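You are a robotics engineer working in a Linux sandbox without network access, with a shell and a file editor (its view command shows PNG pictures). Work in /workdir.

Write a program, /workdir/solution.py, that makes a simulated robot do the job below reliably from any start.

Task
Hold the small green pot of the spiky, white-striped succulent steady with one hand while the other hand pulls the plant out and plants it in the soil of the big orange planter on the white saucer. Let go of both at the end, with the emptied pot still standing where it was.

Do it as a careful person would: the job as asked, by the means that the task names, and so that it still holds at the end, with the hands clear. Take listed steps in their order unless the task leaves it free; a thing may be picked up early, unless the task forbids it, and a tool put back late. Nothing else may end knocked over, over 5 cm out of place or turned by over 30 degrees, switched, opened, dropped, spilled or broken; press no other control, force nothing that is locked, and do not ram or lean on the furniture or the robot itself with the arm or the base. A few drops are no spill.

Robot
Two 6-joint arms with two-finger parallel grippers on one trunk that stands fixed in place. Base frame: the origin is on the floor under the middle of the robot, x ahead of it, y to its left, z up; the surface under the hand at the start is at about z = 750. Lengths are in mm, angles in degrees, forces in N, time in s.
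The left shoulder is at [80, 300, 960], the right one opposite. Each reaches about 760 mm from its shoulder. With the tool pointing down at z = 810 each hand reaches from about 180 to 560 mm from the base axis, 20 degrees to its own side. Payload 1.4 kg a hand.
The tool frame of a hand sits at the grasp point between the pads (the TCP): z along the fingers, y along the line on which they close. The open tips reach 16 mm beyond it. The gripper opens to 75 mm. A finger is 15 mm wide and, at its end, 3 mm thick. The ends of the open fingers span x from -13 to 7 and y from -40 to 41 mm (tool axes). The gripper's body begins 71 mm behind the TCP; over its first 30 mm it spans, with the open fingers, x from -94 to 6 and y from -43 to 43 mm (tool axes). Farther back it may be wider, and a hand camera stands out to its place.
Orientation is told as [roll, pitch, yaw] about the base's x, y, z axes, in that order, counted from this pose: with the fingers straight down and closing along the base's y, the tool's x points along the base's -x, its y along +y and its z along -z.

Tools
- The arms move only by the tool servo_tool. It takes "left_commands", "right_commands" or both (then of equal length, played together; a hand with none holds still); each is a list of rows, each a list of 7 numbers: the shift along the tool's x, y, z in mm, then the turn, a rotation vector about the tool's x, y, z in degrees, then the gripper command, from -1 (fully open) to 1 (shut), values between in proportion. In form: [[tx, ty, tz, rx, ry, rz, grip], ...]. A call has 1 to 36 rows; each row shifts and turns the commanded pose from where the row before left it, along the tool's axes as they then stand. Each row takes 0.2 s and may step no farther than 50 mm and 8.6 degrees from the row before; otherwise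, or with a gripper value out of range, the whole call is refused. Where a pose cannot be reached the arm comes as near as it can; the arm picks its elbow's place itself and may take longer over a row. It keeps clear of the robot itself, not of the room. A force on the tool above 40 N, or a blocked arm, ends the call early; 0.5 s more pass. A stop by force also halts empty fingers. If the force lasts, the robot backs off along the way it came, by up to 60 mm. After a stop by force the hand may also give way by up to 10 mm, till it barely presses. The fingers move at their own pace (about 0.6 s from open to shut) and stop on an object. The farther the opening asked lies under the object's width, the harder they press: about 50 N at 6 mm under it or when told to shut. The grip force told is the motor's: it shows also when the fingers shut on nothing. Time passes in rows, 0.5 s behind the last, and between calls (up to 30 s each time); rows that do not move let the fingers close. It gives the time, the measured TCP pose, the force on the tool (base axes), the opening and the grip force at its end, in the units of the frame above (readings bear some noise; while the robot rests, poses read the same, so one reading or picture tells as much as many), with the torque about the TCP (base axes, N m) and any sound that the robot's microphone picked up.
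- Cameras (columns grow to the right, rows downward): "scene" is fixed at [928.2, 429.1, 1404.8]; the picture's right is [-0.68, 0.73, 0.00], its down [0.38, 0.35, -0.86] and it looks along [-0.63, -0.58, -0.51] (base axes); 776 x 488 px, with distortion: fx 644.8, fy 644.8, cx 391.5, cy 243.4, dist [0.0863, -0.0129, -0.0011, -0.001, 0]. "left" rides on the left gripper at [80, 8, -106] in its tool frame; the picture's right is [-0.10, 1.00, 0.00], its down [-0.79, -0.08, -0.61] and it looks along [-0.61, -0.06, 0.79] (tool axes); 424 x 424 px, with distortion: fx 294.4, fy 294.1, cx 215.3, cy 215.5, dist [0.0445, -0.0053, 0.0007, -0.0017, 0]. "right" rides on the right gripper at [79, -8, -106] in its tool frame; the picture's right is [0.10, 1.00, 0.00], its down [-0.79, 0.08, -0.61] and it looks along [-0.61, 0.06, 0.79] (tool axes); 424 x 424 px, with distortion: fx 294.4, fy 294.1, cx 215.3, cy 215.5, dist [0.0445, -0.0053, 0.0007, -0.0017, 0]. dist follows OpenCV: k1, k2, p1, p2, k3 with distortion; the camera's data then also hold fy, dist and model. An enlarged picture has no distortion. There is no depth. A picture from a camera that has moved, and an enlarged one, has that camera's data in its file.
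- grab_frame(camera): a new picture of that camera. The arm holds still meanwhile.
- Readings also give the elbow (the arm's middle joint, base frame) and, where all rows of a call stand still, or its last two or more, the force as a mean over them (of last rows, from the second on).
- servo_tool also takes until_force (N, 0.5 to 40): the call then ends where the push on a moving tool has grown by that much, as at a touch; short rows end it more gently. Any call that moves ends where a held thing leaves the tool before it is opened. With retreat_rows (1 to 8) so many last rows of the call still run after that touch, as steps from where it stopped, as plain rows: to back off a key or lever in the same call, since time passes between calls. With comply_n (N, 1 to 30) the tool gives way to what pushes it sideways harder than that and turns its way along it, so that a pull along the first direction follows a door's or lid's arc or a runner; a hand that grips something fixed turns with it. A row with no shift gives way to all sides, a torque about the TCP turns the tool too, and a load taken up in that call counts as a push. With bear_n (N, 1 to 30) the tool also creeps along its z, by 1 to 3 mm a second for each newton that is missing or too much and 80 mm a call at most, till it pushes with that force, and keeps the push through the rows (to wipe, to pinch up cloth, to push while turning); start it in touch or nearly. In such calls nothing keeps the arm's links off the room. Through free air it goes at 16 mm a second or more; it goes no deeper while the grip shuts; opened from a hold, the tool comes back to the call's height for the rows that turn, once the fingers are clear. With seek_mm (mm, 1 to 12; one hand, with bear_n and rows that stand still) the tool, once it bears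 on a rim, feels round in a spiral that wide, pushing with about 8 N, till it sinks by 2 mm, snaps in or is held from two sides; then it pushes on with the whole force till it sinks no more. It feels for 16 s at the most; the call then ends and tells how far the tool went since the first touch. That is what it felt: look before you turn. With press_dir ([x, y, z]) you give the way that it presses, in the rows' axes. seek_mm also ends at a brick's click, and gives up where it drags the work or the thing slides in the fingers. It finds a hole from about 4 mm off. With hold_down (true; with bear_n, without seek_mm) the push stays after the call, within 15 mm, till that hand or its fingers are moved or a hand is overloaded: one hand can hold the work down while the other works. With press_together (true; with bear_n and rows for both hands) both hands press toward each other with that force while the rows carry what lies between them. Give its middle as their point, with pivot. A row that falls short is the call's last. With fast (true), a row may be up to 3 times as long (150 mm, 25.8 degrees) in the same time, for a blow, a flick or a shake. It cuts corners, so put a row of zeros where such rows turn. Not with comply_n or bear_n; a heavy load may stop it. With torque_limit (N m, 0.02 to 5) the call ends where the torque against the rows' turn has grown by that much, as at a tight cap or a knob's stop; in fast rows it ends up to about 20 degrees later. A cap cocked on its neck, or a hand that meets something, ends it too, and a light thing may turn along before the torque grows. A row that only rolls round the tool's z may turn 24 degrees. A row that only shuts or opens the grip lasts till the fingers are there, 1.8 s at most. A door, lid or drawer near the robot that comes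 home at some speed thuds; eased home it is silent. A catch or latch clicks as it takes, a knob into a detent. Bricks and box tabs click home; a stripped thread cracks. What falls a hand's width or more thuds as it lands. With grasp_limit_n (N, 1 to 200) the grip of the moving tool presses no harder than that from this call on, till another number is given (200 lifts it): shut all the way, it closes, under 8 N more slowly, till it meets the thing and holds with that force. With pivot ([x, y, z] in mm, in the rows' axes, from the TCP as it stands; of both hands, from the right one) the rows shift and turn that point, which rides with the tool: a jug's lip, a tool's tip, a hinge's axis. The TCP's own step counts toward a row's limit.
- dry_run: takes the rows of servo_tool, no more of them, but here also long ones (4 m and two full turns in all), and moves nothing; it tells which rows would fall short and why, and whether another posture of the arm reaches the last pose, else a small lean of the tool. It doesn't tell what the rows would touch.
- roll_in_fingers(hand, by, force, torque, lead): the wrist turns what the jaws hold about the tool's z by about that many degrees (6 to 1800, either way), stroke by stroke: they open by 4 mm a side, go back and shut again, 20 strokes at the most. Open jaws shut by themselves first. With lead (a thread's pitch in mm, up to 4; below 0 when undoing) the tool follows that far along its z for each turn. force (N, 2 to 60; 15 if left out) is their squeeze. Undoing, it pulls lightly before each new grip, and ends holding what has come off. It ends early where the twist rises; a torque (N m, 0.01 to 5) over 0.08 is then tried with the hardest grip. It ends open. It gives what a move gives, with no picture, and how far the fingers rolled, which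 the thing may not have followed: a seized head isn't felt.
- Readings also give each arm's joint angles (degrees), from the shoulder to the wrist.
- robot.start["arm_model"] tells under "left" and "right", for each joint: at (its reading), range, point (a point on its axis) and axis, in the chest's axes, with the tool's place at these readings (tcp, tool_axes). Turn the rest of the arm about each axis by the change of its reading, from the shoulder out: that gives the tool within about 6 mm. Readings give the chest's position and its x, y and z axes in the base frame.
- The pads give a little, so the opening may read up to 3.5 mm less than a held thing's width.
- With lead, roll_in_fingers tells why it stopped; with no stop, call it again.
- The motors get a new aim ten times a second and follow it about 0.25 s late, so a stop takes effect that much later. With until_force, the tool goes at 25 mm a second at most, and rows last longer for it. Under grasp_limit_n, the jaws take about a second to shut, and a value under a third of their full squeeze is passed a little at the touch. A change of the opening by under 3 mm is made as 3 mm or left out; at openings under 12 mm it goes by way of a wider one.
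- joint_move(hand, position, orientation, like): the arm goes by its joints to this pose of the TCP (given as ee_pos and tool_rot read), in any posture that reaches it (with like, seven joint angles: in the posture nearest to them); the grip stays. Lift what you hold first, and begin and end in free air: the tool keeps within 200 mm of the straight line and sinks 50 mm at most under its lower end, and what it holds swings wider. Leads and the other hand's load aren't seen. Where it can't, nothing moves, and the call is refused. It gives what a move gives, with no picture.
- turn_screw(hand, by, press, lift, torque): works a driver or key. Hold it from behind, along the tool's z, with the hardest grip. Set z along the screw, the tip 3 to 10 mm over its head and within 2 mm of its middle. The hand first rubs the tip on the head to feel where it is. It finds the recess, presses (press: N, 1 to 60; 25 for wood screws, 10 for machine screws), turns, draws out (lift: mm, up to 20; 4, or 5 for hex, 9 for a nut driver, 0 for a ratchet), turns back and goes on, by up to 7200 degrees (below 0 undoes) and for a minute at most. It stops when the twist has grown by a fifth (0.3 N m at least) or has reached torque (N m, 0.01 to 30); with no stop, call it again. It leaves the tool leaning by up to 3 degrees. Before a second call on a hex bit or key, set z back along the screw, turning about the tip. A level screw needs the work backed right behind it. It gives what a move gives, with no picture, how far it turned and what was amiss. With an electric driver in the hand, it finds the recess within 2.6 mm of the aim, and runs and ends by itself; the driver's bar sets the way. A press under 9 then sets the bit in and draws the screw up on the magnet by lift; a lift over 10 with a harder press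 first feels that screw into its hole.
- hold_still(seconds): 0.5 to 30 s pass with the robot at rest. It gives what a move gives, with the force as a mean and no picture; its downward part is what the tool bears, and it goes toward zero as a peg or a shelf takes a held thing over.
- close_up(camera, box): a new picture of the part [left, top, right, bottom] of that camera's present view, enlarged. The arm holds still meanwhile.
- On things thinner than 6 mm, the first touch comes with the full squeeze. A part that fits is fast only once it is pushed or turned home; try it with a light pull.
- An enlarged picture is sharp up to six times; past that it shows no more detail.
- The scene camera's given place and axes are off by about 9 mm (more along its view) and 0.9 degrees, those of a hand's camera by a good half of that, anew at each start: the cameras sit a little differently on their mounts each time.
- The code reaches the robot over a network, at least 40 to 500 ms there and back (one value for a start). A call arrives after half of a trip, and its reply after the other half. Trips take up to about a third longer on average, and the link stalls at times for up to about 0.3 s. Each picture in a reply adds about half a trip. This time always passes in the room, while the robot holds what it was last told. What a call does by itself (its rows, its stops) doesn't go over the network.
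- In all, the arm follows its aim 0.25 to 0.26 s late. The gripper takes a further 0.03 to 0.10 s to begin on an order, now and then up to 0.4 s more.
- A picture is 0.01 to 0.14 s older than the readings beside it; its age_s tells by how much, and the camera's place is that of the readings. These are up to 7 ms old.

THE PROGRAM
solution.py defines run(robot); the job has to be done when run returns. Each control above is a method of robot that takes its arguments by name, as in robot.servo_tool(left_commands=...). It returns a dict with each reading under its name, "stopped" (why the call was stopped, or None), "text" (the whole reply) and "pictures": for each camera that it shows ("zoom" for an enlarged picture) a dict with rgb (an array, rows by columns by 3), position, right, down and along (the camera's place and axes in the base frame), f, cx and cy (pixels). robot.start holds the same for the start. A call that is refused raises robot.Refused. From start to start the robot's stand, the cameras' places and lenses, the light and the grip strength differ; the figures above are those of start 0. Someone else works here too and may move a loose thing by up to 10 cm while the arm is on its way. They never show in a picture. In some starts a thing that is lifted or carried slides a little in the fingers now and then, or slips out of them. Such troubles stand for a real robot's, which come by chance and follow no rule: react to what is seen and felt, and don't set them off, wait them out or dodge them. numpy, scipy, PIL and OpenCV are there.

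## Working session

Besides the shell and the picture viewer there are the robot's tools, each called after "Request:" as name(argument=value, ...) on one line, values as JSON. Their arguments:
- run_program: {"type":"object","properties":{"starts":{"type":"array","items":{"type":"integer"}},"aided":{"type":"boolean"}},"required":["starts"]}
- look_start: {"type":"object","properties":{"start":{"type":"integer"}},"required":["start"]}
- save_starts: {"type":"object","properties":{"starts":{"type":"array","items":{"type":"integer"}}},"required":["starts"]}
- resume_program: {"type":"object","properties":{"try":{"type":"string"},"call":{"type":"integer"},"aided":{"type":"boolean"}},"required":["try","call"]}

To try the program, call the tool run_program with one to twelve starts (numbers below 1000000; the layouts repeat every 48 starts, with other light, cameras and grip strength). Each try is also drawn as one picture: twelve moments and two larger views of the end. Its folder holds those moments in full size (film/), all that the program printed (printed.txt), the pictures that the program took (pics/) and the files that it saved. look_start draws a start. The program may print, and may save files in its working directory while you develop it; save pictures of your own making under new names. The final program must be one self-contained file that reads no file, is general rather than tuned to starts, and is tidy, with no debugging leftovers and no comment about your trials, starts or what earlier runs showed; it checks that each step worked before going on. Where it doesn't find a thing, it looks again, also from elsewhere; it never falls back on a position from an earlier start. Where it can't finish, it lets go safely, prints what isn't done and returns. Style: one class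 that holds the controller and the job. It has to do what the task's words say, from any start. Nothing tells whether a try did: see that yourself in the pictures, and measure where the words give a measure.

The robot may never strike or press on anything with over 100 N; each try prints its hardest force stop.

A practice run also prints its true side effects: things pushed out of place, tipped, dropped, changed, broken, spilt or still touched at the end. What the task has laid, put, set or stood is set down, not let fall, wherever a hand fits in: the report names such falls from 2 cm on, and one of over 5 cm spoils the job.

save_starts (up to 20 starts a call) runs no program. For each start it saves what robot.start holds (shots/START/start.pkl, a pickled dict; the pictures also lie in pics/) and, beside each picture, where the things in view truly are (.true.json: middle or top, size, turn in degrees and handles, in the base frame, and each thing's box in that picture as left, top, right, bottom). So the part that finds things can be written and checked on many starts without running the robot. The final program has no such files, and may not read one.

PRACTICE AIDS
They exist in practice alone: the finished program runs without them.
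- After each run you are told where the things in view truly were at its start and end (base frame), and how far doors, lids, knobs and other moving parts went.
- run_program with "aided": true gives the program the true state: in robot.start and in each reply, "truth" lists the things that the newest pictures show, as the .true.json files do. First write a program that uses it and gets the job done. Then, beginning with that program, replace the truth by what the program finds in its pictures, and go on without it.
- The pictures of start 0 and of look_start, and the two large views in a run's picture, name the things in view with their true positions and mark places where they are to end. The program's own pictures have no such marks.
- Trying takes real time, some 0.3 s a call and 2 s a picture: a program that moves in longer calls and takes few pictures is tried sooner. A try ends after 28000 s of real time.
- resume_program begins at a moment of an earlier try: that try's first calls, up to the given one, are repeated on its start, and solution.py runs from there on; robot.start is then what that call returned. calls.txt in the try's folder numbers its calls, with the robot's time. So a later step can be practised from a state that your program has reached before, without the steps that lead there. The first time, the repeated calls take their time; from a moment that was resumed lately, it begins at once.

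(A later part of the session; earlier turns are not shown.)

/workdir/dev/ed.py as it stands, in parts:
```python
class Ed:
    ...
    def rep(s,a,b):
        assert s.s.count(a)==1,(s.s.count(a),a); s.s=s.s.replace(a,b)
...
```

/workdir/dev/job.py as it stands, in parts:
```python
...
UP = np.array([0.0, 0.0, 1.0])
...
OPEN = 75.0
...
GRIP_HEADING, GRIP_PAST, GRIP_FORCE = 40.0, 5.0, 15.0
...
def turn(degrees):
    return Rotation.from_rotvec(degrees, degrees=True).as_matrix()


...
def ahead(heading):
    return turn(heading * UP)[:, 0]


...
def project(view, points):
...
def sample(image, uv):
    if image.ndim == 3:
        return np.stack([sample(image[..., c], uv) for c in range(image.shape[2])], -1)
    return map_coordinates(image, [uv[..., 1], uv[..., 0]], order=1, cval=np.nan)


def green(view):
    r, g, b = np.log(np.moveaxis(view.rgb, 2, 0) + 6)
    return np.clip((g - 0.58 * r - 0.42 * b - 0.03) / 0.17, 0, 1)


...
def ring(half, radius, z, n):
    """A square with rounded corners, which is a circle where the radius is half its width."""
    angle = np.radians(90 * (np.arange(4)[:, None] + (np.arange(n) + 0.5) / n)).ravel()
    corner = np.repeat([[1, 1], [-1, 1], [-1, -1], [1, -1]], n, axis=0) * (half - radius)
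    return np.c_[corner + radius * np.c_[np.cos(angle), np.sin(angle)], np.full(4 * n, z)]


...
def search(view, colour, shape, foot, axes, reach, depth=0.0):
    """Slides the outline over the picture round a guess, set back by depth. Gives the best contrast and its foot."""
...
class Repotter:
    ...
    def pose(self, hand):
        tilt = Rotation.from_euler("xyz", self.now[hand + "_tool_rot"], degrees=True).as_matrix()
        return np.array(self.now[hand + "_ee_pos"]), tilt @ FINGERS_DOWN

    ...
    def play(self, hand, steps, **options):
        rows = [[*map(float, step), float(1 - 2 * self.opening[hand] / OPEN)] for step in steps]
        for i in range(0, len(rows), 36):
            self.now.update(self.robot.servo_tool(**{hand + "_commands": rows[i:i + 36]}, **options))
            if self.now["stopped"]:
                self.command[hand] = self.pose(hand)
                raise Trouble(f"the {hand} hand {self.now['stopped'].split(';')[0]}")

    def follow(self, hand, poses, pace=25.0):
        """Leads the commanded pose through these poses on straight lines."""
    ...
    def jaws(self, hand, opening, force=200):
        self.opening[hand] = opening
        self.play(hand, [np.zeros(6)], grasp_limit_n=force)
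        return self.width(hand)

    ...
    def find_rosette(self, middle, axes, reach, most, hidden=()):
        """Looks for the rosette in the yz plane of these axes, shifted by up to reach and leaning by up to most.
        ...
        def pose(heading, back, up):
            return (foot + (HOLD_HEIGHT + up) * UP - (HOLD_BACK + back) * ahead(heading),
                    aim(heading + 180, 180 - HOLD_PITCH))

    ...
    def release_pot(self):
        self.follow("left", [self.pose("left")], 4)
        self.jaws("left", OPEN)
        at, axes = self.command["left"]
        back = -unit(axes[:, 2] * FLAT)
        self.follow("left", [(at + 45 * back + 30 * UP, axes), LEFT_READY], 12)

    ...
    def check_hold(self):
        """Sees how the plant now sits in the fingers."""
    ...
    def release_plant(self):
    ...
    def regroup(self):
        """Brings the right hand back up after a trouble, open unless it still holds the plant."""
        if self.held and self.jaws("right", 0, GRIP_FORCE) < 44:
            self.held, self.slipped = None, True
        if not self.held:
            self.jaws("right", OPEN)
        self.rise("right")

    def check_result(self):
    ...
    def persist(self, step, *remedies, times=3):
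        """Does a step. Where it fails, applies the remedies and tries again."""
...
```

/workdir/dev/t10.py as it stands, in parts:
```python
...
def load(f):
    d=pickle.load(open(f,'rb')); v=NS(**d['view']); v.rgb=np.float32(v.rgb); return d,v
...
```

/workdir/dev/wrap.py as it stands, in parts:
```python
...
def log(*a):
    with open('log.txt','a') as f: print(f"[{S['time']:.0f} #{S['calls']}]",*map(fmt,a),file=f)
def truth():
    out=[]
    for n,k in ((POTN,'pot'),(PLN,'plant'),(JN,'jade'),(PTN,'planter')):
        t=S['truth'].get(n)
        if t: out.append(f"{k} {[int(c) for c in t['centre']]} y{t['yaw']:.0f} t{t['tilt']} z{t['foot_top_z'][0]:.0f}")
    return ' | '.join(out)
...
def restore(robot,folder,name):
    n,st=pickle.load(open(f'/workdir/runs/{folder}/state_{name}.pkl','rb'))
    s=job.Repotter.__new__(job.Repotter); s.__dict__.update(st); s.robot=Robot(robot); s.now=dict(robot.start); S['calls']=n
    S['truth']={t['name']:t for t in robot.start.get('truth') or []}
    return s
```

```bash
cd /workdir; cat dev/wrap.py; cat dev/exp12.py; cat dev/params.txt; cat dev/sm.sh dev/rl.sh dev/mv.sh; cat dev/ms.py; ls runs | tail -30; ls runs/035_start28
```

```text
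"""dev wrapper: logs the job's steps"""
import pickle, numpy as np, cv2, importlib, traceback, time
import job
np.set_printoptions(precision=1,suppress=True,linewidth=250)
POTN,PLN,PTN,JN,SN='zebra haworthia nursery pot','zebra haworthia','terracotta-coloured planter','jade crassula','white saucer'
S={'n':0,'calls':0,'time':0,'truth':{}}
def fmt(x):
    if isinstance(x,(float,np.floating)): return f'{x:.2f}'
    if isinstance(x,tuple): return '('+' '.join(fmt(y) for y in x)+')'
    if isinstance(x,np.ndarray) and x.shape==(3,3): return 'R'+str(job.turn_of(x))
    if hasattr(x,'corners'): return x.name.split()[-1]
    if hasattr(x,'lens'): return 'view'
    return str(x)
def log(*a):
    with open('log.txt','a') as f: print(f"[{S['time']:.0f} #{S['calls']}]",*map(fmt,a),file=f)
def truth():
    out=[]
    for n,k in ((POTN,'pot'),(PLN,'plant'),(JN,'jade'),(PTN,'planter')):
        t=S['truth'].get(n)
        if t: out.append(f"{k} {[int(c) for c in t['centre']]} y{t['yaw']:.0f} t{t['tilt']} z{t['foot_top_z'][0]:.0f}")
    return ' | '.join(out)
class Robot:
    def __init__(s,r): s.r=r; s.start=r.start; s.Refused=r.Refused
    def __getattr__(s,k):
        f=getattr(s.r,k)
        def g(**kw):
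            S['calls']+=1; r=f(**kw); S['time']=r.get('time',S['time'])
            if r.get('truth'): S['truth'].update({t['name']:t for t in r['truth']})
            if r.get('stopped'): log('STOPPED',r['stopped'])
            elif k=='servo_tool':
                extra=[l for l in r['text'].splitlines() if l.split(':')[0].strip() not in r and l.strip()]
                if extra: log('TEXT',extra)
            return r
        return g
_fit=job.fit
def fit(view,shape,foot,axes,give,*a):
    r=_fit(view,shape,foot,axes,give,*a); S['n']+=1
    pickle.dump(dict(view={k:(np.float16(v) if k=='rgb' else v) for k,v in vars(view).items()},shape=shape.name,foot=foot,axes=axes,give=give,out=r,truth=dict(S['truth']),now=S.get('now')),open(f"f{S['n']:02d}.pkl",'wb'))
    im=np.uint8(view.rgb[:,:,::-1]).copy()
    p,_=job.outline(view,shape,r[1],r[2])
    for u in job.project(view,r[1]+p@r[2].T): cv2.circle(im,tuple(np.round(np.clip(u,-1e4,1e4)).astype(int)),1,(0,255,255),-1)
    cv2.putText(im,f'{r[0]:.2f}',(5,40),0,.7,(255,255,255),2); cv2.imwrite(f"m{S['n']:02d}.png",im)
    log('    fit',S['n'],shape,r[0],r[1],r[2]); return r
job.fit=fit
def logged(name,show_truth=False,after=None):
    f=getattr(job.Repotter,name)
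    def g(s,*a,**k):
        S['now']={k:v for k,v in s.now.items() if k not in('pictures','text','arm_model','truth')}
        try: r=f(s,*a,**k)
        except Exception as e:
            log(name,'RAISED',repr(e),truth()); raise
        if show_truth is True and name!='rim_height': pickle.dump((S['calls'],{k:v for k,v in vars(s).items() if k not in('robot','now')}),open(f'state_{name}.pkl','wb')); __import__('shutil').copy(f'state_{name}.pkl',f"state_{S['calls']}.pkl")
        log(name,*[x for x in a if isinstance(x,str) or hasattr(x,'corners')],'->',r,*(after(s,*a) if after else ()),truth() if show_truth else ''); return r
    setattr(job.Repotter,name,g)
have=lambda n:hasattr(job.Repotter,n)
logged('find_fingers',after=lambda s,h:(s.mount[h],))
logged('spot'); logged('measure',after=lambda s,h,*a:('lean',s.lean[h]))
logged('jaws')
for n in ('hold_pot','shut_on','pull_out','check_hold','check_planter','plant','release_plant','release_pot','regroup','put_down','pick_up','check_result'): logged(n,True,lambda s,*a:(s.width('right'),*((s.held.pitch,s.held.middle,job.aim(0,s.held.pitch)@s.held.axes) if s.held else ())))
for n in ('find_fallen','see_fallen'): logged(n,'t')
logged('plan_turning')
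_fr=job.Repotter.find_rosette
def fr(s,middle,axes,reach,most,hidden=()):
    look=s.look; keep=[]
    s.look=lambda *a:(keep.append(look(*a)),keep[-1])[1]
    try: r=_fr(s,middle,axes,reach,most,hidden)
    finally: del s.look
    v=keep[0]; S['n']+=1
    pickle.dump(dict(view={k:(np.float16(x) if k=='rgb' else x) for k,x in vars(v).items()},now={k:s.now[k] for k in('right_ee_pos','right_tool_rot')},lean=s.lean['right'],args=(middle,axes,reach,most,hidden),out=r,truth=dict(S['truth'])),open(f"r{S['n']:02d}.pkl",'wb'))
    im=np.uint8(v.rgb[:,:,::-1]).copy(); A=axes@job.turn([r[2],0,0])
    pts=np.array([r[1]+u*A[:,2]+t*A[:,1] for u,t in((-85,0),(-33,0),(2,30),(20,0),(2,-30),(-33,0))])
    cv2.polylines(im,[np.int32(np.clip(s.seen(v,pts),-1e4,1e4))],False,(0,255,255),1)
    cv2.putText(im,f'{r[0]:.2f} {r[2]}',(5,40),0,.7,(255,255,255),2); cv2.imwrite(f"r{S['n']:02d}.png",im)
    log('    rosette',S['n'],r[0],axes.T@(r[1]-middle),r[2]); return r
job.Repotter.find_rosette=fr
logged('survey_planter',True,lambda s:(s.bed.foot,s.bed.offset,s.bed.heading))
def run(robot):
    S['truth']={t['name']:t for t in robot.start.get('truth') or []}; log('start',truth())
    job.run(Robot(robot)); log('end',truth())
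_play=job.Repotter.play
def play(s,hand,steps,**o):
    try: return _play(s,hand,steps,**o)
    finally:
        p,r=s.pose(hand); c,cr=s.command[hand]
        with open('moves.txt','a') as f: print(f"[{S['time']:.0f} #{S['calls']}]",hand[0],len(steps),'p',p,'c-p',c-p,'rot',job.turn_of(cr@r.T),'F',np.array(s.now[hand+'_force']),'q',np.array(s.now[hand+'_joint angles']),'w',s.width(hand),'|',truth(),file=f)
job.Repotter.play=play

def restore(robot,folder,name):
    n,st=pickle.load(open(f'/workdir/runs/{folder}/state_{name}.pkl','rb'))
    s=job.Repotter.__new__(job.Repotter); s.__dict__.update(st); s.robot=Robot(robot); s.now=dict(robot.start); S['calls']=n
    S['truth']={t['name']:t for t in robot.start.get('truth') or []}
    return s

import wrap as W,job,numpy as np
from job import *
def run(robot):
    P=eval(open('/workdir/dev/params.txt').read())
    s=W.restore(robot,P['folder'],P.get('state','shut_on')); print(P)
    try:
        if 'drop' in P:
            s.jaws('right',0,GRIP_FORCE)
            at,axes=s.command['right']
            s.follow('right',[(at+85*UP,axes),(at+np.array(P['drop'],float),turn(P.get('tip',[0,0,0]))@axes)],8)
            s.opening['right']=OPEN; s.play('right',[np.zeros(6)]*3); s.held=None; s.slipped=True
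            s.regroup()
        if P.get('full'): s.persist(s.transplant,s.regroup,times=4); s.release_plant(); s.release_pot(); s.check_result()
        else: getattr(s,P.get('do','take_plant'))(); s.check_hold()
    except Trouble as t: print('TROUBLE',t)
dict(folder='031_start28',drop=[-50,-70,85],tip=[20,0,0])
#!/bin/bash
for d in "$@"; do echo "$(basename $d): $(grep -E '\] (hold_pot|shut_on|check_hold|plant|regroup|put_down|end) |RAISED|STOPPED' $d/log.txt | sed -E 's/.*\] ([a-z_]+) RAISED ([A-Za-z]+\([^)]*\)).*/\1 \2;/; s/.*STOPPED (.{50}).*/STOP \1;/; s/.*\] ([a-z_]+) (-> None ([0-9.]+) ([0-9]*))?.*pot \[[^]]*\] y[-0-9]+ (t[0-9]+) .*\| plant \[[^]]*\] y[-0-9]+ (t[0-9]+) (z[0-9]+) \| jade \[[^]]*\] y[-0-9]+ (t[0-9]+).*/\1 \3 \4 \6 \7 p\5 j\8;/; s/ [pj]t[0-2]\b//g' | tr '\n' ' ' | sed -E 's/  +/ /g')"; done
#!/bin/bash
d=$(ls -d /workdir/runs/${1:-0}* | tail -1); echo $d
grep -v -e '  fit ' -e ' jaws ' -e ' measure .*lean' -e ' spot ' -e '  rosette ' $d/log.txt | sed -E 's/ -> None//; s/pot \[[^]]*\] y[-0-9]+ (t[0-9]+) z[0-9]+ \| /p\1 /; s/\| jade \[[^]]*\] y[-0-9]+ (t[0-9]+).*/j\1/; s/ [pj]t[0-2]\b//g; s/, / /g; s/  +/ /g; s/\[ /[/g' | cut -c1-190
cd /workdir; python3 dev/ms.py 5 "$(basename $d)/r*.png" 2>/dev/null
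#!/bin/bash
sed -E 's/ q \[[^]]*\]//; s/\| pot [^|]*//; s/\| jade.*//; s/  +/ /g' /workdir/runs/$1/moves.txt | tail -n ${2:-20} | cut -c1-200
import sys,glob,cv2,numpy as np
fs=[f for a in sys.argv[2:] for f in sorted(glob.glob('/workdir/runs/'+a))]; cols=int(sys.argv[1]); W=min(1600//cols,530)
out=[]
for f in fs:
    im=cv2.imread(f); k=W/max(im.shape[:2]); im=cv2.resize(im,None,fx=k,fy=k,interpolation=cv2.INTER_AREA if k<1 else cv2.INTER_CUBIC)
    c=np.zeros((W,W,3),np.uint8); c[:im.shape[0],:im.shape[1]]=im[:W,:W]; cv2.putText(c,f[14:-4].replace('start','s').replace('pics/',''),(4,14),0,.45,(0,255,255),1); out.append(c)
while len(out)%cols: out.append(0*out[0])
cv2.imwrite('/workdir/dev/a.png',np.vstack([np.hstack(out[i:i+cols]) for i in range(0,len(out),cols)]))
023_start10
024_start10
025_start10
026_start10
027_start13
027_start14
027_start15
027_start16
028_start8
029_start10
030_start17
030_start18
030_start19
030_start20
030_start21
030_start22
030_start23
030_start24
030_start25
030_start26
030_start27
030_start28
031_start10
031_start19
031_start20
031_start28
032_start28
033_start28
034_start28
035_start28
calls.txt
f01.pkl
f02.pkl
f03.pkl
f04.pkl
f06.pkl
f07.pkl
f08.pkl
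f09.pkl
film
film.png
log.txt
m01.png
m02.png
m03.png
m04.png
m06.png
m07.png
m08.png
m09.png
moves.txt
pics
printed.txt
r05.pkl
r05.png
solution.py
state_56.pkl
state_regroup.pkl
```

```bash
cd /workdir; cat runs/035_start28/log.txt | cut -c1-250; python3 dev/ms.py 4 '035_start28/m*.png' '035_start28/r*.png'
```

```text
[68 #52] jaws right -> 57.10 
[76 #55] jaws right -> 75.10 
[79 #56] regroup -> None 75.10 pot [511, 96, 779] y-90 t0 z750 | plant [152, 166, 70] y157 t86 z35 | jade [472, -101, 841] y-90 t0 z757 | planter [515, -149, 815] y-90 t0 z754
[83 #60]     fit 1 pot 0.68 [517.7 103.7 749.9] R[ 0.  -0.5  1.7]
[83 #60]     fit 2 pot 0.68 [517.7 103.7 749.9] R[ 0.  -0.5  1.7]
[83 #60]     fit 3 pot 0.67 [517.7 103.7 749.9] R[ 0.1 -0.5  1.7]
[83 #60]     fit 4 pot 0.67 [517.8 103.7 749.9] R[ 0.1 -0.6  1.8]
[83 #60] measure right pot -> ([516.4 103.6 749.1] 1.73) lean R[ 0.  -0.5  0. ] 
[83 #61]     rosette 5 0.31 [  0. -11.  21.] 21
[87 #65]     fit 6 pot 0.63 [508.9  90.6 754. ] R[-12.1  11.2   4.7]
[87 #65]     fit 7 pot 0.64 [509.   90.9 753.9] R[-12.3  11.2   3.4]
[87 #65]     fit 8 pot 0.61 [509.2  90.8 753.9] R[-12.1  11.1   4.7]
[87 #65]     fit 9 pot 0.40 [517.3  99.4 754.8] R[-0.3 -1.2  1. ]
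[87 #65] measure RAISED Trouble("the right hand doesn't see the small green pot") pot [512, 96, 779] y-90 t0 z750 | plant [152, 166, 70] y157 t86 z35 | jade [472, -101, 841] y-90 t0 z757 | planter [515, -149, 815] y-90 t0 z754
```

View /workdir/dev/a.png

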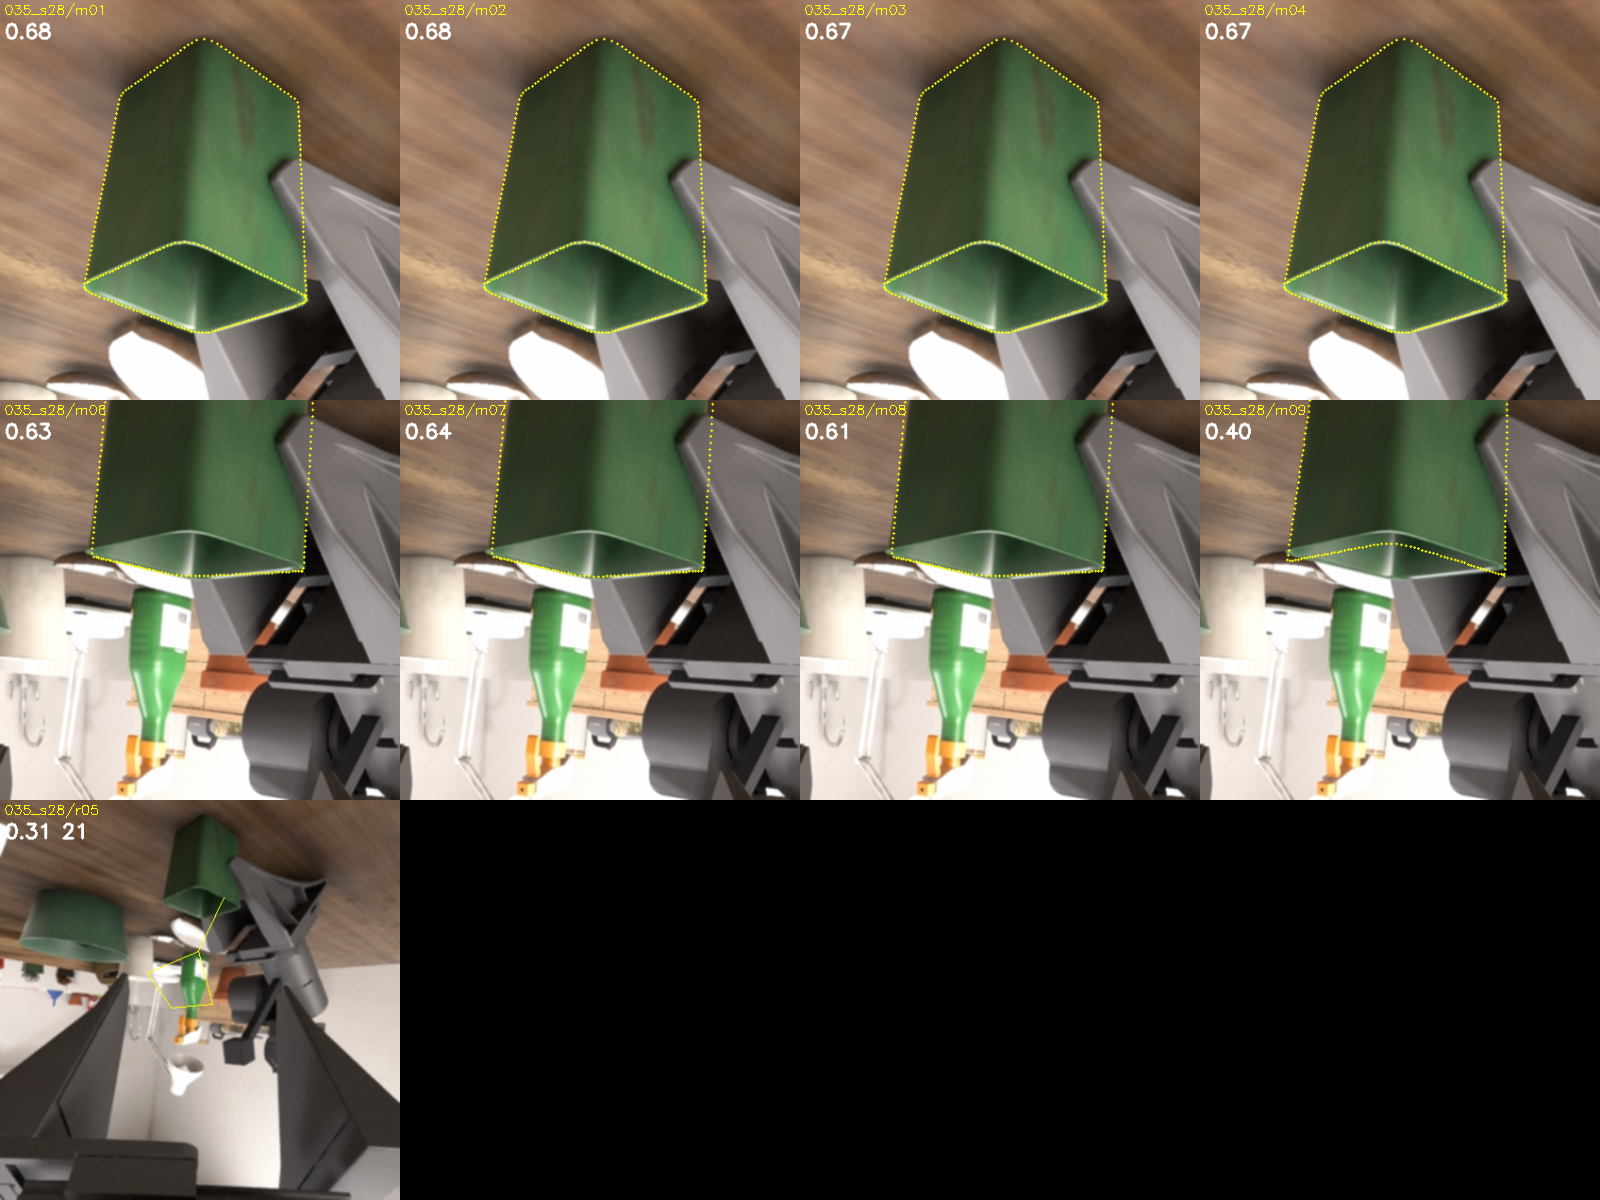

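```bash
cd /workdir; cat dev/ed.py; grep -h rosette runs/03[0-4]*/log.txt | cut -c1-100 | head -40; grep -E 'regroup|RAISED|STOPPED' runs/030_start20/log.txt | cut -c1-260; grep -E 'RAISED|STOPPED|end' runs/020_start10/log.txt | cut -c1-300
```

```text
class Ed:
    def __init__(s,f='/workdir/dev/job.py'): s.f=f; s.s=open(f).read()
    def rep(s,a,b):
        assert s.s.count(a)==1,(s.s.count(a),a); s.s=s.s.replace(a,b)
    def cut(s,a,b,new):
        i=s.s.index(a); j=s.s.index(b,i) if b else len(s.s); s.s=s.s[:i]+new+s.s[j:]
    def __enter__(s): return s
    def __exit__(s,t,*a):
        if t is None: open(s.f,'w').write(s.s)
[94 #61]     rosette 35 0.72 [-0. -2. -1.] -3
[167 #88]     rosette 45 0.57 [0. 3. 4.] -39
[170 #91]     rosette 50 0.59 [0. 4. 4.] -39
[83 #62]     rosette 35 0.73 [ 0. -2. -0.] -3
[151 #91]     rosette 44 0.56 [-0.  7.  2.] -42
[154 #94]     rosette 49 0.43 [0. 4. 7.] -45
[79 #61]     rosette 35 0.70 [-0. -1. -0.] -3
[146 #89]     rosette 45 0.72 [ 0. -7.  7.] 45
[149 #92]     rosette 50 0.70 [ 0. -7.  6.] 45
[79 #59]     rosette 35 0.70 [ 0. -3. -1.] -6
[147 #85]     rosette 44 0.73 [-0. -3. 11.] 45
[150 #88]     rosette 49 0.72 [-0. -2.  9.] 45
[70 #59] STOPPED time: 69.7
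[70 #59] pull_out RAISED Trouble('the right hand stopped in row 1 (right hand): the held thing left the tool; the commanded pose is now the measured one') pot [510, 148, 779] y-89 t0 z750 | plant [509, 145, 806] y-88 t0 z753 | jade [472, -51, 841] y-90 t0 z757
[87 #58] STOPPED time: 86.7
[87 #58] carry RAISED Trouble('the right hand stopped in row 7 (right hand): the held thing left the tool; the commanded pose is now the measured one') pot [512, 95, 779] y-91 t0 z750 | plant [389, 27, 769] y-173 t86 z734 | jade [472, -102, 841] y-90 t0 z757 | planter [515, -150, 815] y-90 t0 z754
[87 #58] end pot [512, 95, 779] y-91 t0 z750 | plant [389, 27, 769] y-173 t86 z734 | jade [472, -102, 841] y-90 t0 z757 | planter [515, -150, 815] y-90 t0 z754
```

```bash
cd /workdir; python3 - <<'E'
import sys; sys.path.insert(0,'dev')
from ed import Ed
with Ed() as e:
    e.rep("""            match, middle, _ = self.find_rosette(foot + shift + 20 * UP, facing, 35, 21)
            if match < 0.25:
""","""            match, middle, _ = self.find_rosette(foot + shift + 20 * UP, facing, 35, 21)
            if match < 0.45:
""")
E
cat > dev/params.txt <<'E'
dict(folder='031_start28',drop=[-20,-80,75],tip=[10,0,0],full=True)
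E
cat solution.py
```

```text
import sys; sys.path.insert(0,'/workdir/dev'); from exp12 import run
```

Request:
resume_program(try="031_start28", call=51, aided=true)

```text
start 28: the program ran to its end; ended at 71 s after 2 calls; force stops 0; side effects: pot spare is still touched; picture: runs/036_start28/film.png
truly, at the start (base frame, mm): zebra haworthia nursery pot middle [510.0, 100.0, 779.0], turned -90.0 degrees; zebra haworthia middle [510.0, 98.0, 806.0], turned -90.0 degrees; terracotta-coloured planter middle [515.0, -149.0, 815.0], turned -90.0 degrees; jade crassula middle [472.0, -101.0, 841.0], turned -90.0 degrees; white saucer middle [510.0, -150.0, 761.0], turned -90.0 degrees; metal scoop middle [695.0, 300.0, 771.0], turned 82.0 degrees; dusty empty nursery pot middle [734.0, -408.0, 773.0], turned -82.0 degrees; spoon middle [772.0, 300.0, 759.0], turned -84.0 degrees; green echeveria middle [805.0, -181.0, 801.0], turned -89.0 degrees; watering jug middle [735.0, 585.0, 822.0], turned 110.0 degrees; green echeveria nursery pot middle [809.0, -179.0, 779.0], turned -89.0 degrees; potting mix tub middle [775.0, 85.0, 785.0], turned -90.0 degrees
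truly, at the end (base frame, mm): zebra haworthia nursery pot middle [511.0, 96.0, 779.0], turned -90.0 degrees; zebra haworthia middle [510.0, 93.0, 806.0], turned -90.0 degrees; jade crassula middle [472.0, -101.0, 841.0], turned -90.0 degrees; metal scoop middle [695.0, 300.0, 771.0], turned 82.0 degrees; potting mix tub middle [775.0, 85.0, 785.0], turned -90.0 degrees; terracotta-coloured planter middle [515.0, -149.0, 815.0], turned -90.0 degrees; white saucer middle [510.0, -150.0, 761.0], turned -90.0 degrees; spoon middle [772.0, 300.0, 759.0], turned -84.0 degrees; gravel cup middle [865.0, 230.0, 793.0], turned -90.0 degrees; plant mister trigger middle [865.0, 361.0, 930.0], turned to -0.0 degrees (shut 0.0, open 20.0)
truly, parts that move: plant mister trigger turns from 0 (shut) to 20 (open) degrees: -0 at the start, -0 to -0 on the way, -0 at the end
{'folder': '031_start28', 'drop': [-20, -80, 75], 'tip': [10, 0, 0], 'full': True}
TROUBLE the right hand stopped in row 10 (right hand): the held thing left the tool
```

```bash
cd /workdir; cat runs/036_start28/moves.txt | cut -c1-330; cat runs/036_start28/log.txt | cut -c1-300; head -3 runs/035_start28/moves.txt | cut -c1-330; tail -5 runs/036_start28/calls.txt | cut -c1-400; grep -A12 'shut_on' runs/031_start28/log.txt | head -3 | cut -c1-200;  sed -n '/#51\]/,/#60\]/p' runs/031_start28/moves.txt | sed -E 's/ q \[[^]]*\]//; s/\| pot [^|]*//; s/\| jade.*//; s/  +/ /g' | cut -c1-220
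```

```text
[68 #52] r 1 p [520.3 104.9 839.7] c-p [ 1.6 -1.4 -4.7] rot [-0.4  0.  -0.2] F [-2.  -0.5  2.5] q [ 41.7  47.8   0.   94.5 -27.6  91.5   0.4] w 57.1 | pot [512, 97, 779] y-90 t0 z750 | plant [512, 93, 807] y-90 t2 z752 | jade [472, -101, 841] y-90 t0 z757 | planter [515, -149, 815] y-90 t0 z754
[71 #53] r 22 p [518.8 103.8 900.5] c-p [0. 0. 0.] rot [0. 0. 0.] F [-2.8 -3.5 -0.4] q [ 41.7  40.3   0.   91.  -15.4  91.5   0.3] w 40.3 | pot [511, 96, 779] y-90 t0 z750 | plant [510, 93, 806] y-90 t0 z753 | jade [472, -101, 841] y-90 t0 z757 | planter [515, -149, 815] y-90 t0 z754
[68 #52] jaws right -> 57.10 
[71 #53] STOPPED stopped in row 10 (right hand): the held thing left the tool; the commanded pose is now the measured one
[68 #52] r 1 p [520.3 104.9 839.7] c-p [ 1.6 -1.4 -4.7] rot [-0.4  0.  -0.2] F [-2.  -0.5  2.5] q [ 41.7  47.8   0.   94.5 -27.6  91.5   0.4] w 57.1 | pot [512, 97, 779] y-90 t0 z750 | plant [512, 93, 807] y-90 t2 z752 | jade [472, -101, 841] y-90 t0 z757 | planter [515, -149, 815] y-90 t0 z754
[73 #53] r 22 p [469.8  32.5 907.6] c-p [ 2.1  1.  12.4] rot [ 1.5 -1.2  0.1] F [ 5.5  3.4 -3.2] q [ 35.2  27.2   0.  125.4 -49.   81.   12.6] w 56.0 | pot [511, 96, 779] y-90 t0 z750 | plant [462, 30, 873] y-94 t20 z811 | jade [472, -101, 841] y-90 t0 z757 | planter [515, -149, 815] y-90 t0 z754
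[75 #54] r 3 p [468.6  32.3 904.4] c-p [ 3.3  1.2 15.6] rot [ 2.  -1.9  0.1] F [ 0.5 -0.8  0.6] q [ 35.3  27.2   0.  125.4 -48.3  81.1  12.5] w 75.1 | pot [511, 96, 779] y-90 t0 z750 | plant [143, 158, 75] y-135 t84 z29 | jade [472, -101, 841] y-90 t0 z757 | planter [515, -149, 815] y-90 t0 z754
49 64.4 s servo_tool
50 65.4 s servo_tool
51 67.1 s servo_tool
52 68.3 s servo_tool
53 71.3 s servo_tool
[67 #51] shut_on -> None 56.80 25 [ 1.6 -0.  -4.1] R[-0.2 -0.1 -0.2] pot [512, 97, 779] y-90 t0 z750 | plant [512, 93, 807] y-90 t2 z752 | jade [472, -101, 841] y-90 t0 z757 | planter [515, -149, 815]
[79 #58] pull_out -> None 55.70 25 [ 1.6 -0.  -4.1] R[-0.2 -0.1 -0.2] pot [512, 97, 779] y-90 t0 z750 | plant [445, 31, 1007] y-93 t1 z953 | jade [472, -101, 841] y-90 t0 z757 | planter [515, -149, 81
[79 #59]     rosette 35 0.70 [ 0. -3. -1.] -6
[67 #51] r 1 p [520. 104.8 839.7] c-p [ 1.9 -1.3 -4.7] rot [-0.4 0.1 -0.2] F [-4.7 -3.2 1.2] w 56.8 | plant [512, 93, 807] y-90 t2 z752 
[68 #52] r 4 p [519.8 105. 840.6] c-p [ 2.1 -1.5 9.4] rot [ 0. -0.4 -0.2] F [ 0.1 0.3 -3.6] w 56.8 | plant [512, 93, 807] y-90 t2 z752 
[70 #53] r 4 p [518.8 103.7 852.2] c-p [ 3.3 -0.3 12.8] rot [ 0.5 -0.9 -0.2] F [ 2. 1.5 -3.5] w 56.8 | plant [511, 92, 818] y-90 t2 z764 
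[71 #54] r 4 p [518.2 102.4 864.1] c-p [ 3.9 1. 15.9] rot [ 0.9 -1.3 -0.2] F [ 3.1 2.4 -2. ] w 56.8 | plant [510, 91, 830] y-90 t1 z776 
[73 #55] r 4 p [517.1 103.8 878.2] c-p [ 5.2 0.4 16.8] rot [ 1.2 -1.5 -0.4] F [-2.2 -1.8 -2.2] w 56.8 | plant [510, 90, 844] y-90 t1 z790 
[74 #56] r 4 p [518.8 104.1 892.4] c-p [ 4.5 -0.1 17.6] rot [ 1.5 -1.5 -0.1] F [ 5.1 5.6 -3.3] w 56.8 | plant [512, 91, 858] y-90 t1 z804 
[76 #57] r 4 p [518.9 101.5 904.5] c-p [ 4.6 2.3 20. ] rot [ 1.6 -1.7 0. ] F [ 0.2 0.9 -2.9] w 56.8 | plant [511, 90, 871] y-90 t1 z816 
[79 #58] r 14 p [ 453. 45.4 1039.7] c-p [ 1.5 0.6 15.3] rot [ 1.1 -1.3 -0.2] F [ 1. -1.5 -4.1] w 55.7 | plant [445, 31, 1007] y-93 t1 z953 
[86 #62] r 18 p [ 525.2 -152.7 1053.5] c-p [ 2.9 -0.5 1.5] rot [ 0.3 -0.4 0.6] F [-5. 0.4 -3.4] w 55.7 | plant [523, -167, 1022] y-70 t2 z967 
[88 #63] r 7 p [ 525.4 -152.7 988.7] c-p [ 2.7 -0.5 -3.6] rot [ 0.3 -0.2 0.4] F [0.7 0. 0.8] w 54.8 | plant [524, -169, 958] y-72 t1 z904 
[90 #64] r 6 p [ 524.8 -153.4 935.5] c-p [ 3.3 0.2 -2.4] rot [ 0.3 -0.3 0.4] F [ 0.9 -0.8 2.2] w 54.8 | plant [523, -169, 905] y-72 t1 z851 
[95 #66] r 21 p [ 525.9 -149.6 921. ] c-p [ 3.5 -3.2 0.1] rot [-0.2 -0.3 0.5] F [-4.7 1.9 -2.2] w 54.5 | plant [528, -163, 892] y-73 t5 z835 
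[101 #68] r 21 p [ 528.2 -151.3 910.8] c-p [ 0.9 -3.4 -1.7] rot [-0.2 0.2 0.4] F [0.6 0.3 0.3] w 54.2 | plant [532, -165, 883] y-73 t8 z825 
[107 #70] r 23 p [ 525.6 -149.4 899.9] c-p [ 3.5 -5.3 -2.8] rot [-0.3 -0.1 0.1] F [-5.9 1. 0.6] w 53.1 | plant [532, -165, 876] y-74 t11 z818 
[112 #71] r 24 p [ 527.1 -149.4 889.9] c-p [ 1.5 -5.2 -4.8] rot [-0.3 0.6 0.2] F [-5. 0.6 0.9] w 53.1 | plant [534, -165, 866] y-74 t12 z808 
[118 #72] r 24 p [ 527.1 -150.4 879.9] c-p [ 1.7 -4.8 -6.8] rot [-1. 0.6 -0.1] F [-5.2 0.3 0.7] w 52.2 | plant [536, -167, 858] y-75 t15 z799 
[123 #73] r 24 p [ 527.6 -150.6 875.7] c-p [ 1.4 -5.4 -9. ] rot [-0.9 0.8 -0.5] F [-6.4 1.3 1.9] w 52.2 | plant [537, -167, 855] y-75 t15 z795 
[129 #74] r 24 p [ 527.9 -150.4 873.2] c-p [ 1.3 -6. -8.6] rot [-1.1 0.9 -0.5] F [-5.4 1.5 2.4] w 52.2 | plant [537, -167, 852] y-75 t15 z792 
[130 #75] r 3 p [ 527.3 -148.5 874.6] c-p [ 0.6 -1.9 -1.4] rot [-0.2 -0. -0.2] F [ 0.4 0. -1. ] w 52.2 | plant [537, -166, 853] y-75 t15 z793 
[131 #76] r 1 p [ 530.5 -149.6 876.5] c-p [-2.6 -0.8 -3.3] rot [-0.2 0.9 0. ] F [ 1.3 -0.2 -1. ] w 74.8 | plant [532, -163, 859] y-74 t18 z798 
[133 #77] r 6 p [ 528.1 -151.4 892.7] c-p [2.4 1.8 8.8] rot [ 0.4 -0.8 0.5] F [-4.2 -0.7 -2.4] w 75.1 | plant [531, -163, 859] y-74 t19 z798 
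[134 #78] r 1 p [ 528. -150.6 898.7] c-p [2.9 1.9 9.4] rot [ 0.4 -1.1 0.8] F [ 0.3 0.3 -0.9] w 75.1 | plant [531, -163, 859] y-74 t19 z798 
[137 #79] r 13 p [ 489. -230.1 1046.6] c-p [ 1.3 -0. 8.4] rot [-0. -0.8 0.5] F [ 0.3 2. -2.6] w 75.1 | plant [531, -163, 859] y-74 t19 z798 
[139 #80] l 4 p [509.5 114.8 788.5] c-p [-0.2 -0.2 -0.9] rot [ 0.1 0.1 -0.1] F [-0.5 0. 1.6] w 45.8 | plant [531, -163, 859] y-74 t19 z798 
[140 #81] l 1 p [509.4 114.8 788.6] c-p [-0.1 -0.2 -1. ] rot [ 0.1 -0. 0. ] F [-0.2 -0.7 0.2] w 74.8 | plant [531, -163, 859] y-74 t19 z798 
[145 #82] l 22 p [430.3 298.9 923.7] c-p [-0.3 1.1 6.3] rot [ 0.4 -0.9 -0.3] F [-0.4 -0.3 -2.5] w 74.8 | plant [531, -163, 859] y-74 t19 z798 
[147 #83] r 8 p [ 464.8 -245.7 1002.2] c-p [ 2. -0.4 -2.2] rot [-0.3 0.3 -0.3] F [-6.5 -0.3 -3.6] w 75.1 | plant [531, -163, 859] y-74 t19 z798 
[150 #86] r 1 p [ 465.2 -244.8 1001.7] c-p [ 1.6 -1.3 -1.7] rot [0.1 0.5 0. ] F [-5.4 0.3 -3.8] w 75.1 | plant [530, -163, 858] y-74 t20 z797 
[153 #89] r 1 p [ 464.9 -244.8 1001.7] c-p [ 1.9 -1.3 -1.7] rot [0.1 0.5 0.1] F [-4.4 -0.7 -2.7] w 75.1 | plant [530, -163, 858] y-74 t20 z797 
```

```bash
cd /workdir; cat > dev/exp12.py <<'E'
import wrap as W,job,numpy as np
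from job import *
def run(robot):
    P=eval(open('/workdir/dev/params.txt').read())
    s=W.restore(robot,P['folder'],P.get('state','shut_on')); print(P)
    try:
        if P.get('sync'): s.command['right']=s.pose('right')
        if 'drop' in P:
            with suppress(Trouble):
                s.jaws('right',0,GRIP_FORCE)
                at,axes=s.command['right']
                s.follow('right',[(at+85*UP,axes),(at+np.array(P['drop'],float),turn(P.get('tip',[0,0,0]))@axes)],8)
            s.opening['right']=OPEN; s.play('right',[np.zeros(6)]*3); s.held=None; s.slipped=True
        s.regroup()
        if P.get('full'): s.persist(s.transplant,s.regroup,times=4); s.release_plant(); s.release_pot(); s.check_result()
        else: getattr(s,P.get('do','take_plant'))(); s.check_hold()
    except Trouble as t: print('TROUBLE',t)
    W.log('end',W.truth())
E
cat > dev/params.txt <<'E'
dict(folder='031_start28',sync=True,full=True)
E
```

```text
(no output)
```

Request:
resume_program(try="036_start28", call=53, aided=true)

```text
start 28: the program ran to its end; ended at 103 s after 19 calls; force stops 0; side effects: pot spare is still touched; picture: runs/037_start28/film.png
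truly, at the start (base frame, mm): zebra haworthia nursery pot middle [510.0, 100.0, 779.0], turned -90.0 degrees; zebra haworthia middle [510.0, 98.0, 806.0], turned -90.0 degrees; terracotta-coloured planter middle [515.0, -149.0, 815.0], turned -90.0 degrees; jade crassula middle [472.0, -101.0, 841.0], turned -90.0 degrees; white saucer middle [510.0, -150.0, 761.0], turned -90.0 degrees; metal scoop middle [695.0, 300.0, 771.0], turned 82.0 degrees; dusty empty nursery pot middle [734.0, -408.0, 773.0], turned -82.0 degrees; spoon middle [772.0, 300.0, 759.0], turned -84.0 degrees; green echeveria middle [805.0, -181.0, 801.0], turned -89.0 degrees; watering jug middle [735.0, 585.0, 822.0], turned 110.0 degrees; green echeveria nursery pot middle [809.0, -179.0, 779.0], turned -89.0 degrees; potting mix tub middle [775.0, 85.0, 785.0], turned -90.0 degrees
truly, at the end (base frame, mm): zebra haworthia nursery pot middle [511.0, 96.0, 779.0], turned -90.0 degrees; zebra haworthia middle [510.0, 94.0, 806.0], turned -90.0 degrees; jade crassula middle [472.0, -101.0, 841.0], turned -90.0 degrees; metal scoop middle [695.0, 300.0, 771.0], turned 82.0 degrees; terracotta-coloured planter middle [515.0, -149.0, 815.0], turned -90.0 degrees; potting mix tub middle [775.0, 85.0, 785.0], turned -90.0 degrees; white saucer middle [510.0, -150.0, 761.0], turned -90.0 degrees; spoon middle [772.0, 300.0, 759.0], turned -84.0 degrees; gravel cup middle [865.0, 230.0, 793.0], turned -90.0 degrees; plant mister trigger middle [865.0, 361.0, 930.0], turned to -0.0 degrees (shut 0.0, open 20.0)
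truly, parts that move: plant mister trigger turns from 0 (shut) to 20 (open) degrees: -0 at the start, -0 to -0 on the way, -0 at the end
{'folder': '031_start28', 'sync': True, 'full': True}
Trying again: the fallen plant wasn't found.
TROUBLE the right hand can't reach far enough
```

```bash
cd /workdir; bash dev/rl.sh; grep rosette runs/037*/log.txt
```

```text
/workdir/runs/037_start28
[76 #54] regroup 74.50 plant [510 94 807] y-90 t0 z753
[86 #62] see_fallen -> (0.58 [562.9 167.5 779. ] 12) plant [510 94 806] y-90 t0 z753
[93 #65] see_fallen -> (0.00 [512.9 217.5 779. ] 120) plant [510 94 806] y-90 t0 z753
[96 #67] see_fallen -> (0.30 [552.9 173.5 779. ] 18) plant [510 94 806] y-90 t0 z753
[101 #69] see_fallen -> (0.00 [502.9 223.5 779. ] 120) plant [510 94 806] y-90 t0 z753
[101 #69] find_fallen RAISED Trouble("the fallen plant wasn't found") plant [510 94 806] y-90 t0 z753
[101 #69] pick_up RAISED Trouble("the fallen plant wasn't found") plant [510 94 806] y-90 t0 z753
[102 #70] regroup RAISED Trouble("the right hand can't reach far enough") plant [510 94 806] y-90 t0 z753
[102 #70] end plant [510 94 806] y-90 t0 z753
[81 #59]     rosette 5 0.19 [-0.  1. 35.] -18
[86 #62]     rosette 6 0.58 [  0. 149. 129.] -12
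[93 #65]     rosette 7 0.00 [ -0.  50. -50.] -120
[96 #67]     rosette 8 0.30 [ -0. 155.  -1.] -18
[101 #69]     rosette 9 0.00 [ -0.  50. -50.] -120
```

View /workdir/dev/a.png

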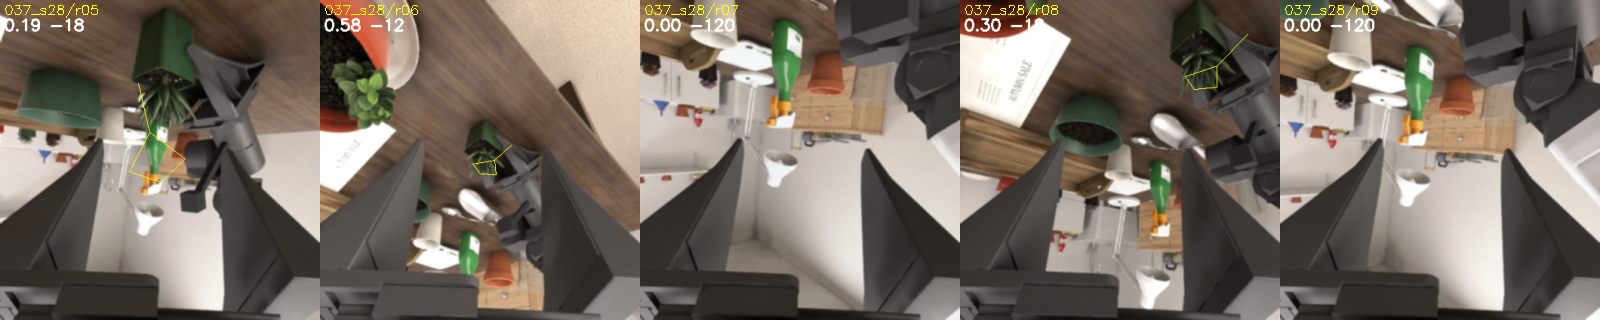

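```bash
cd /workdir; bash dev/mv.sh 037_start28 20; grep -E 'fit|measure' runs/037_start28/log.txt
```

```text
[72 #52] r 1 p [519.9 99. 913.8] c-p [-1. 0.6 -0.9] rot [-0.1 0.1 -0. ] F [-1.4 -1.3 -0.6] w 31.0 | plant [510, 94, 806] y-90 t0 z753 
[74 #53] r 1 p [519.6 99.5 913.6] c-p [-0.7 0.1 -0.7] rot [-0.1 0.1 -0. ] F [-2.4 -2.4 -0.2] w 74.5 | plant [510, 94, 806] y-90 t0 z753 
[76 #54] r 9 p [ 518.3 99.6 1004. ] c-p [-0.7 -1.1 -4.9] rot [-0.5 0.8 0.1] F [-5.8 -4.8 -1.8] w 74.5 | plant [510, 94, 807] y-90 t0 z753 
[78 #55] r 7 p [ 397.1 3.3 1053.1] c-p [-2.6 0.2 1.9] rot [ 0.4 -0.2 -0.2] F [5.6 4.4 3. ] w 74.5 | plant [510, 94, 807] y-90 t0 z753 
[81 #56] r 9 p [433.1 36.6 896.8] c-p [-0.3 -0.9 -3.8] rot [-0.3 0.3 -0.1] F [-3.7 -4.2 0.9] w 74.5 | plant [510, 94, 807] y-90 t0 z753 
[85 #60] r 8 p [ 432.3 35.7 1001.6] c-p [ 0.5 -0. -1.6] rot [-0.5 0.4 0.1] F [-7. -5.5 -4.9] w 74.5 | plant [510, 94, 806] y-90 t0 z753 
[86 #61] r 5 p [ 379. -25.7 1001.4] c-p [ 1.6 -1.2 -1.4] rot [-0.5 0.4 -0.3] F [-6.1 -4.1 -3.6] w 74.5 | plant [510, 94, 806] y-90 t0 z753 
[90 #63] r 6 p [381.8 -25.7 996.3] c-p [-1.2 -1.2 3.7] rot [ 0.3 -0.3 0.1] F [5.4 5.1 2.8] w 74.5 | plant [510, 94, 806] y-90 t0 z753 
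[93 #64] r 12 p [ 543.7 148.3 1006.1] c-p [-2.8 -1.2 -6.1] rot [-0.6 0.5 0.5] F [3. 2.4 2. ] w 74.5 | plant [510, 94, 806] y-90 t0 z753 
[96 #66] r 9 p [495.7 -16.8 993.5] c-p [-0.7 -2.6 6.5] rot [-0.2 -0.4 0.1] F [7.1 4.4 2.6] w 74.5 | plant [510, 94, 806] y-90 t0 z753 
[101 #68] r 9 p [ 532.3 149.2 1003.6] c-p [-1.1 3.5 -3.6] rot [-0.1 -0. 0.3] F [-10. -9.3 -2.2] w 74.5 | plant [510, 94, 806] y-90 t0 z753 
[102 #70] r 1 p [ 531.8 149.9 1004. ] c-p [-0.6 2.8 -4. ] rot [-0.2 0. 0.2] F [-4.5 -5.5 -1.8] w 74.5 | plant [510, 94, 806] y-90 t0 z753 
[81 #58]     fit 1 pot 0.69 [516.1 103.6 750. ] R[-0.3  0.3  2.3]
[81 #58]     fit 2 pot 0.69 [516.1 103.7 750. ] R[-0.3  0.3  2.3]
[81 #58]     fit 3 pot 0.69 [516.1 103.6 750. ] R[-0.3  0.3  2.2]
[81 #58]     fit 4 pot 0.69 [516.1 103.6 750. ] R[-0.3  0.3  2.2]
[81 #58] measure right pot -> ([516.9 104.4 750.8] 2.21) lean R[-0.3  0.3  0. ] 
```

```bash
cd /workdir; cat > dev/t_mouth.py <<'E'
import sys,glob,pickle,re,numpy as np; sys.path.insert(0,'/workdir/dev')
from job import *
for d in sorted(glob.glob('/workdir/runs/03[0157]_*')):
    L=open(d+'/log.txt').read().splitlines()
    i=next((i for i,l in enumerate(L) if 'measure right pot' in l),None)
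    if i is None: continue
    n=int(re.search(r'fit (\d+)',L[i-1]).group(1))
    D=pickle.load(open(f'{d}/f{n:02d}.pkl','rb')); v=SimpleNamespace(**D['view']); v.rgb=np.float32(v.rgb)
    _,foot,axes=D['out']
    out=[]
    for back,half in ((12,6),(14,5),(10,8)):
        pts=foot+axes[:,2]*58-back*ahead(GRIP_HEADING)+ring(half,half,0,4)
        out.append(np.nanmean(sample(green(v),project(v,pts))))
    print(d[-11:],np.round(out,2))
E
python3 dev/t_mouth.py
```

```text
030_start17 [0.75 0.97 0.69]
030_start18 [0.72 0.86 0.69]
030_start19 [1. 1. 1.]
030_start20 [0.27 0.28 0.16]
030_start21 [0.96 0.96 0.98]
030_start22 [0.68 0.83 0.59]
030_start23 [1.   1.   0.81]
030_start24 [0.34 0.37 0.36]
030_start25 [0.26 0.29 0.15]
030_start26 [1. 1. 1.]
030_start27 [0.2  0.26 0.13]
030_start28 [0.26 0.27 0.18]
031_start10 [0.51 0.62 0.65]
031_start19 [1. 1. 1.]
031_start20 [0.27 0.25 0.16]
031_start28 [0.28 0.27 0.19]
035_start28 [1. 1. 1.]
037_start28 [0.25 0.27 0.16]
```

```bash
cd /workdir; cat > dev/t_mouth2.py <<'E'
import sys,glob,pickle,re,numpy as np; sys.path.insert(0,'/workdir/dev')
from job import *
out=[]
for d in [f'/workdir/runs/{x}' for x in '030_start17 030_start19 030_start21 030_start23 030_start26 030_start27 031_start10 035_start28'.split()]:
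    L=open(d+'/log.txt').read().splitlines()
    i=next((i for i,l in enumerate(L) if 'measure right pot' in l),None)
    n=int(re.search(r'fit (\d+)',L[i-1]).group(1))
    D=pickle.load(open(f'{d}/f{n:02d}.pkl','rb')); v=SimpleNamespace(**D['view']); v.rgb=np.float32(v.rgb)
    _,foot,axes=D['out']
    pts=foot+axes[:,2]*58-12*ahead(GRIP_HEADING)+ring(6,6,0,4)
    im=np.uint8(v.rgb[:,:,::-1]).copy()
    for u in project(v,pts): cv2.circle(im,tuple(np.int32(u)),1,(0,255,255),-1)
    out.append(cv2.resize(im,(300,300)))
cv2.imwrite('/workdir/dev/a.png',np.vstack([np.hstack(out[:4]),np.hstack(out[4:])]))
E
python3 dev/t_mouth2.py
```

```text
(no output)
```

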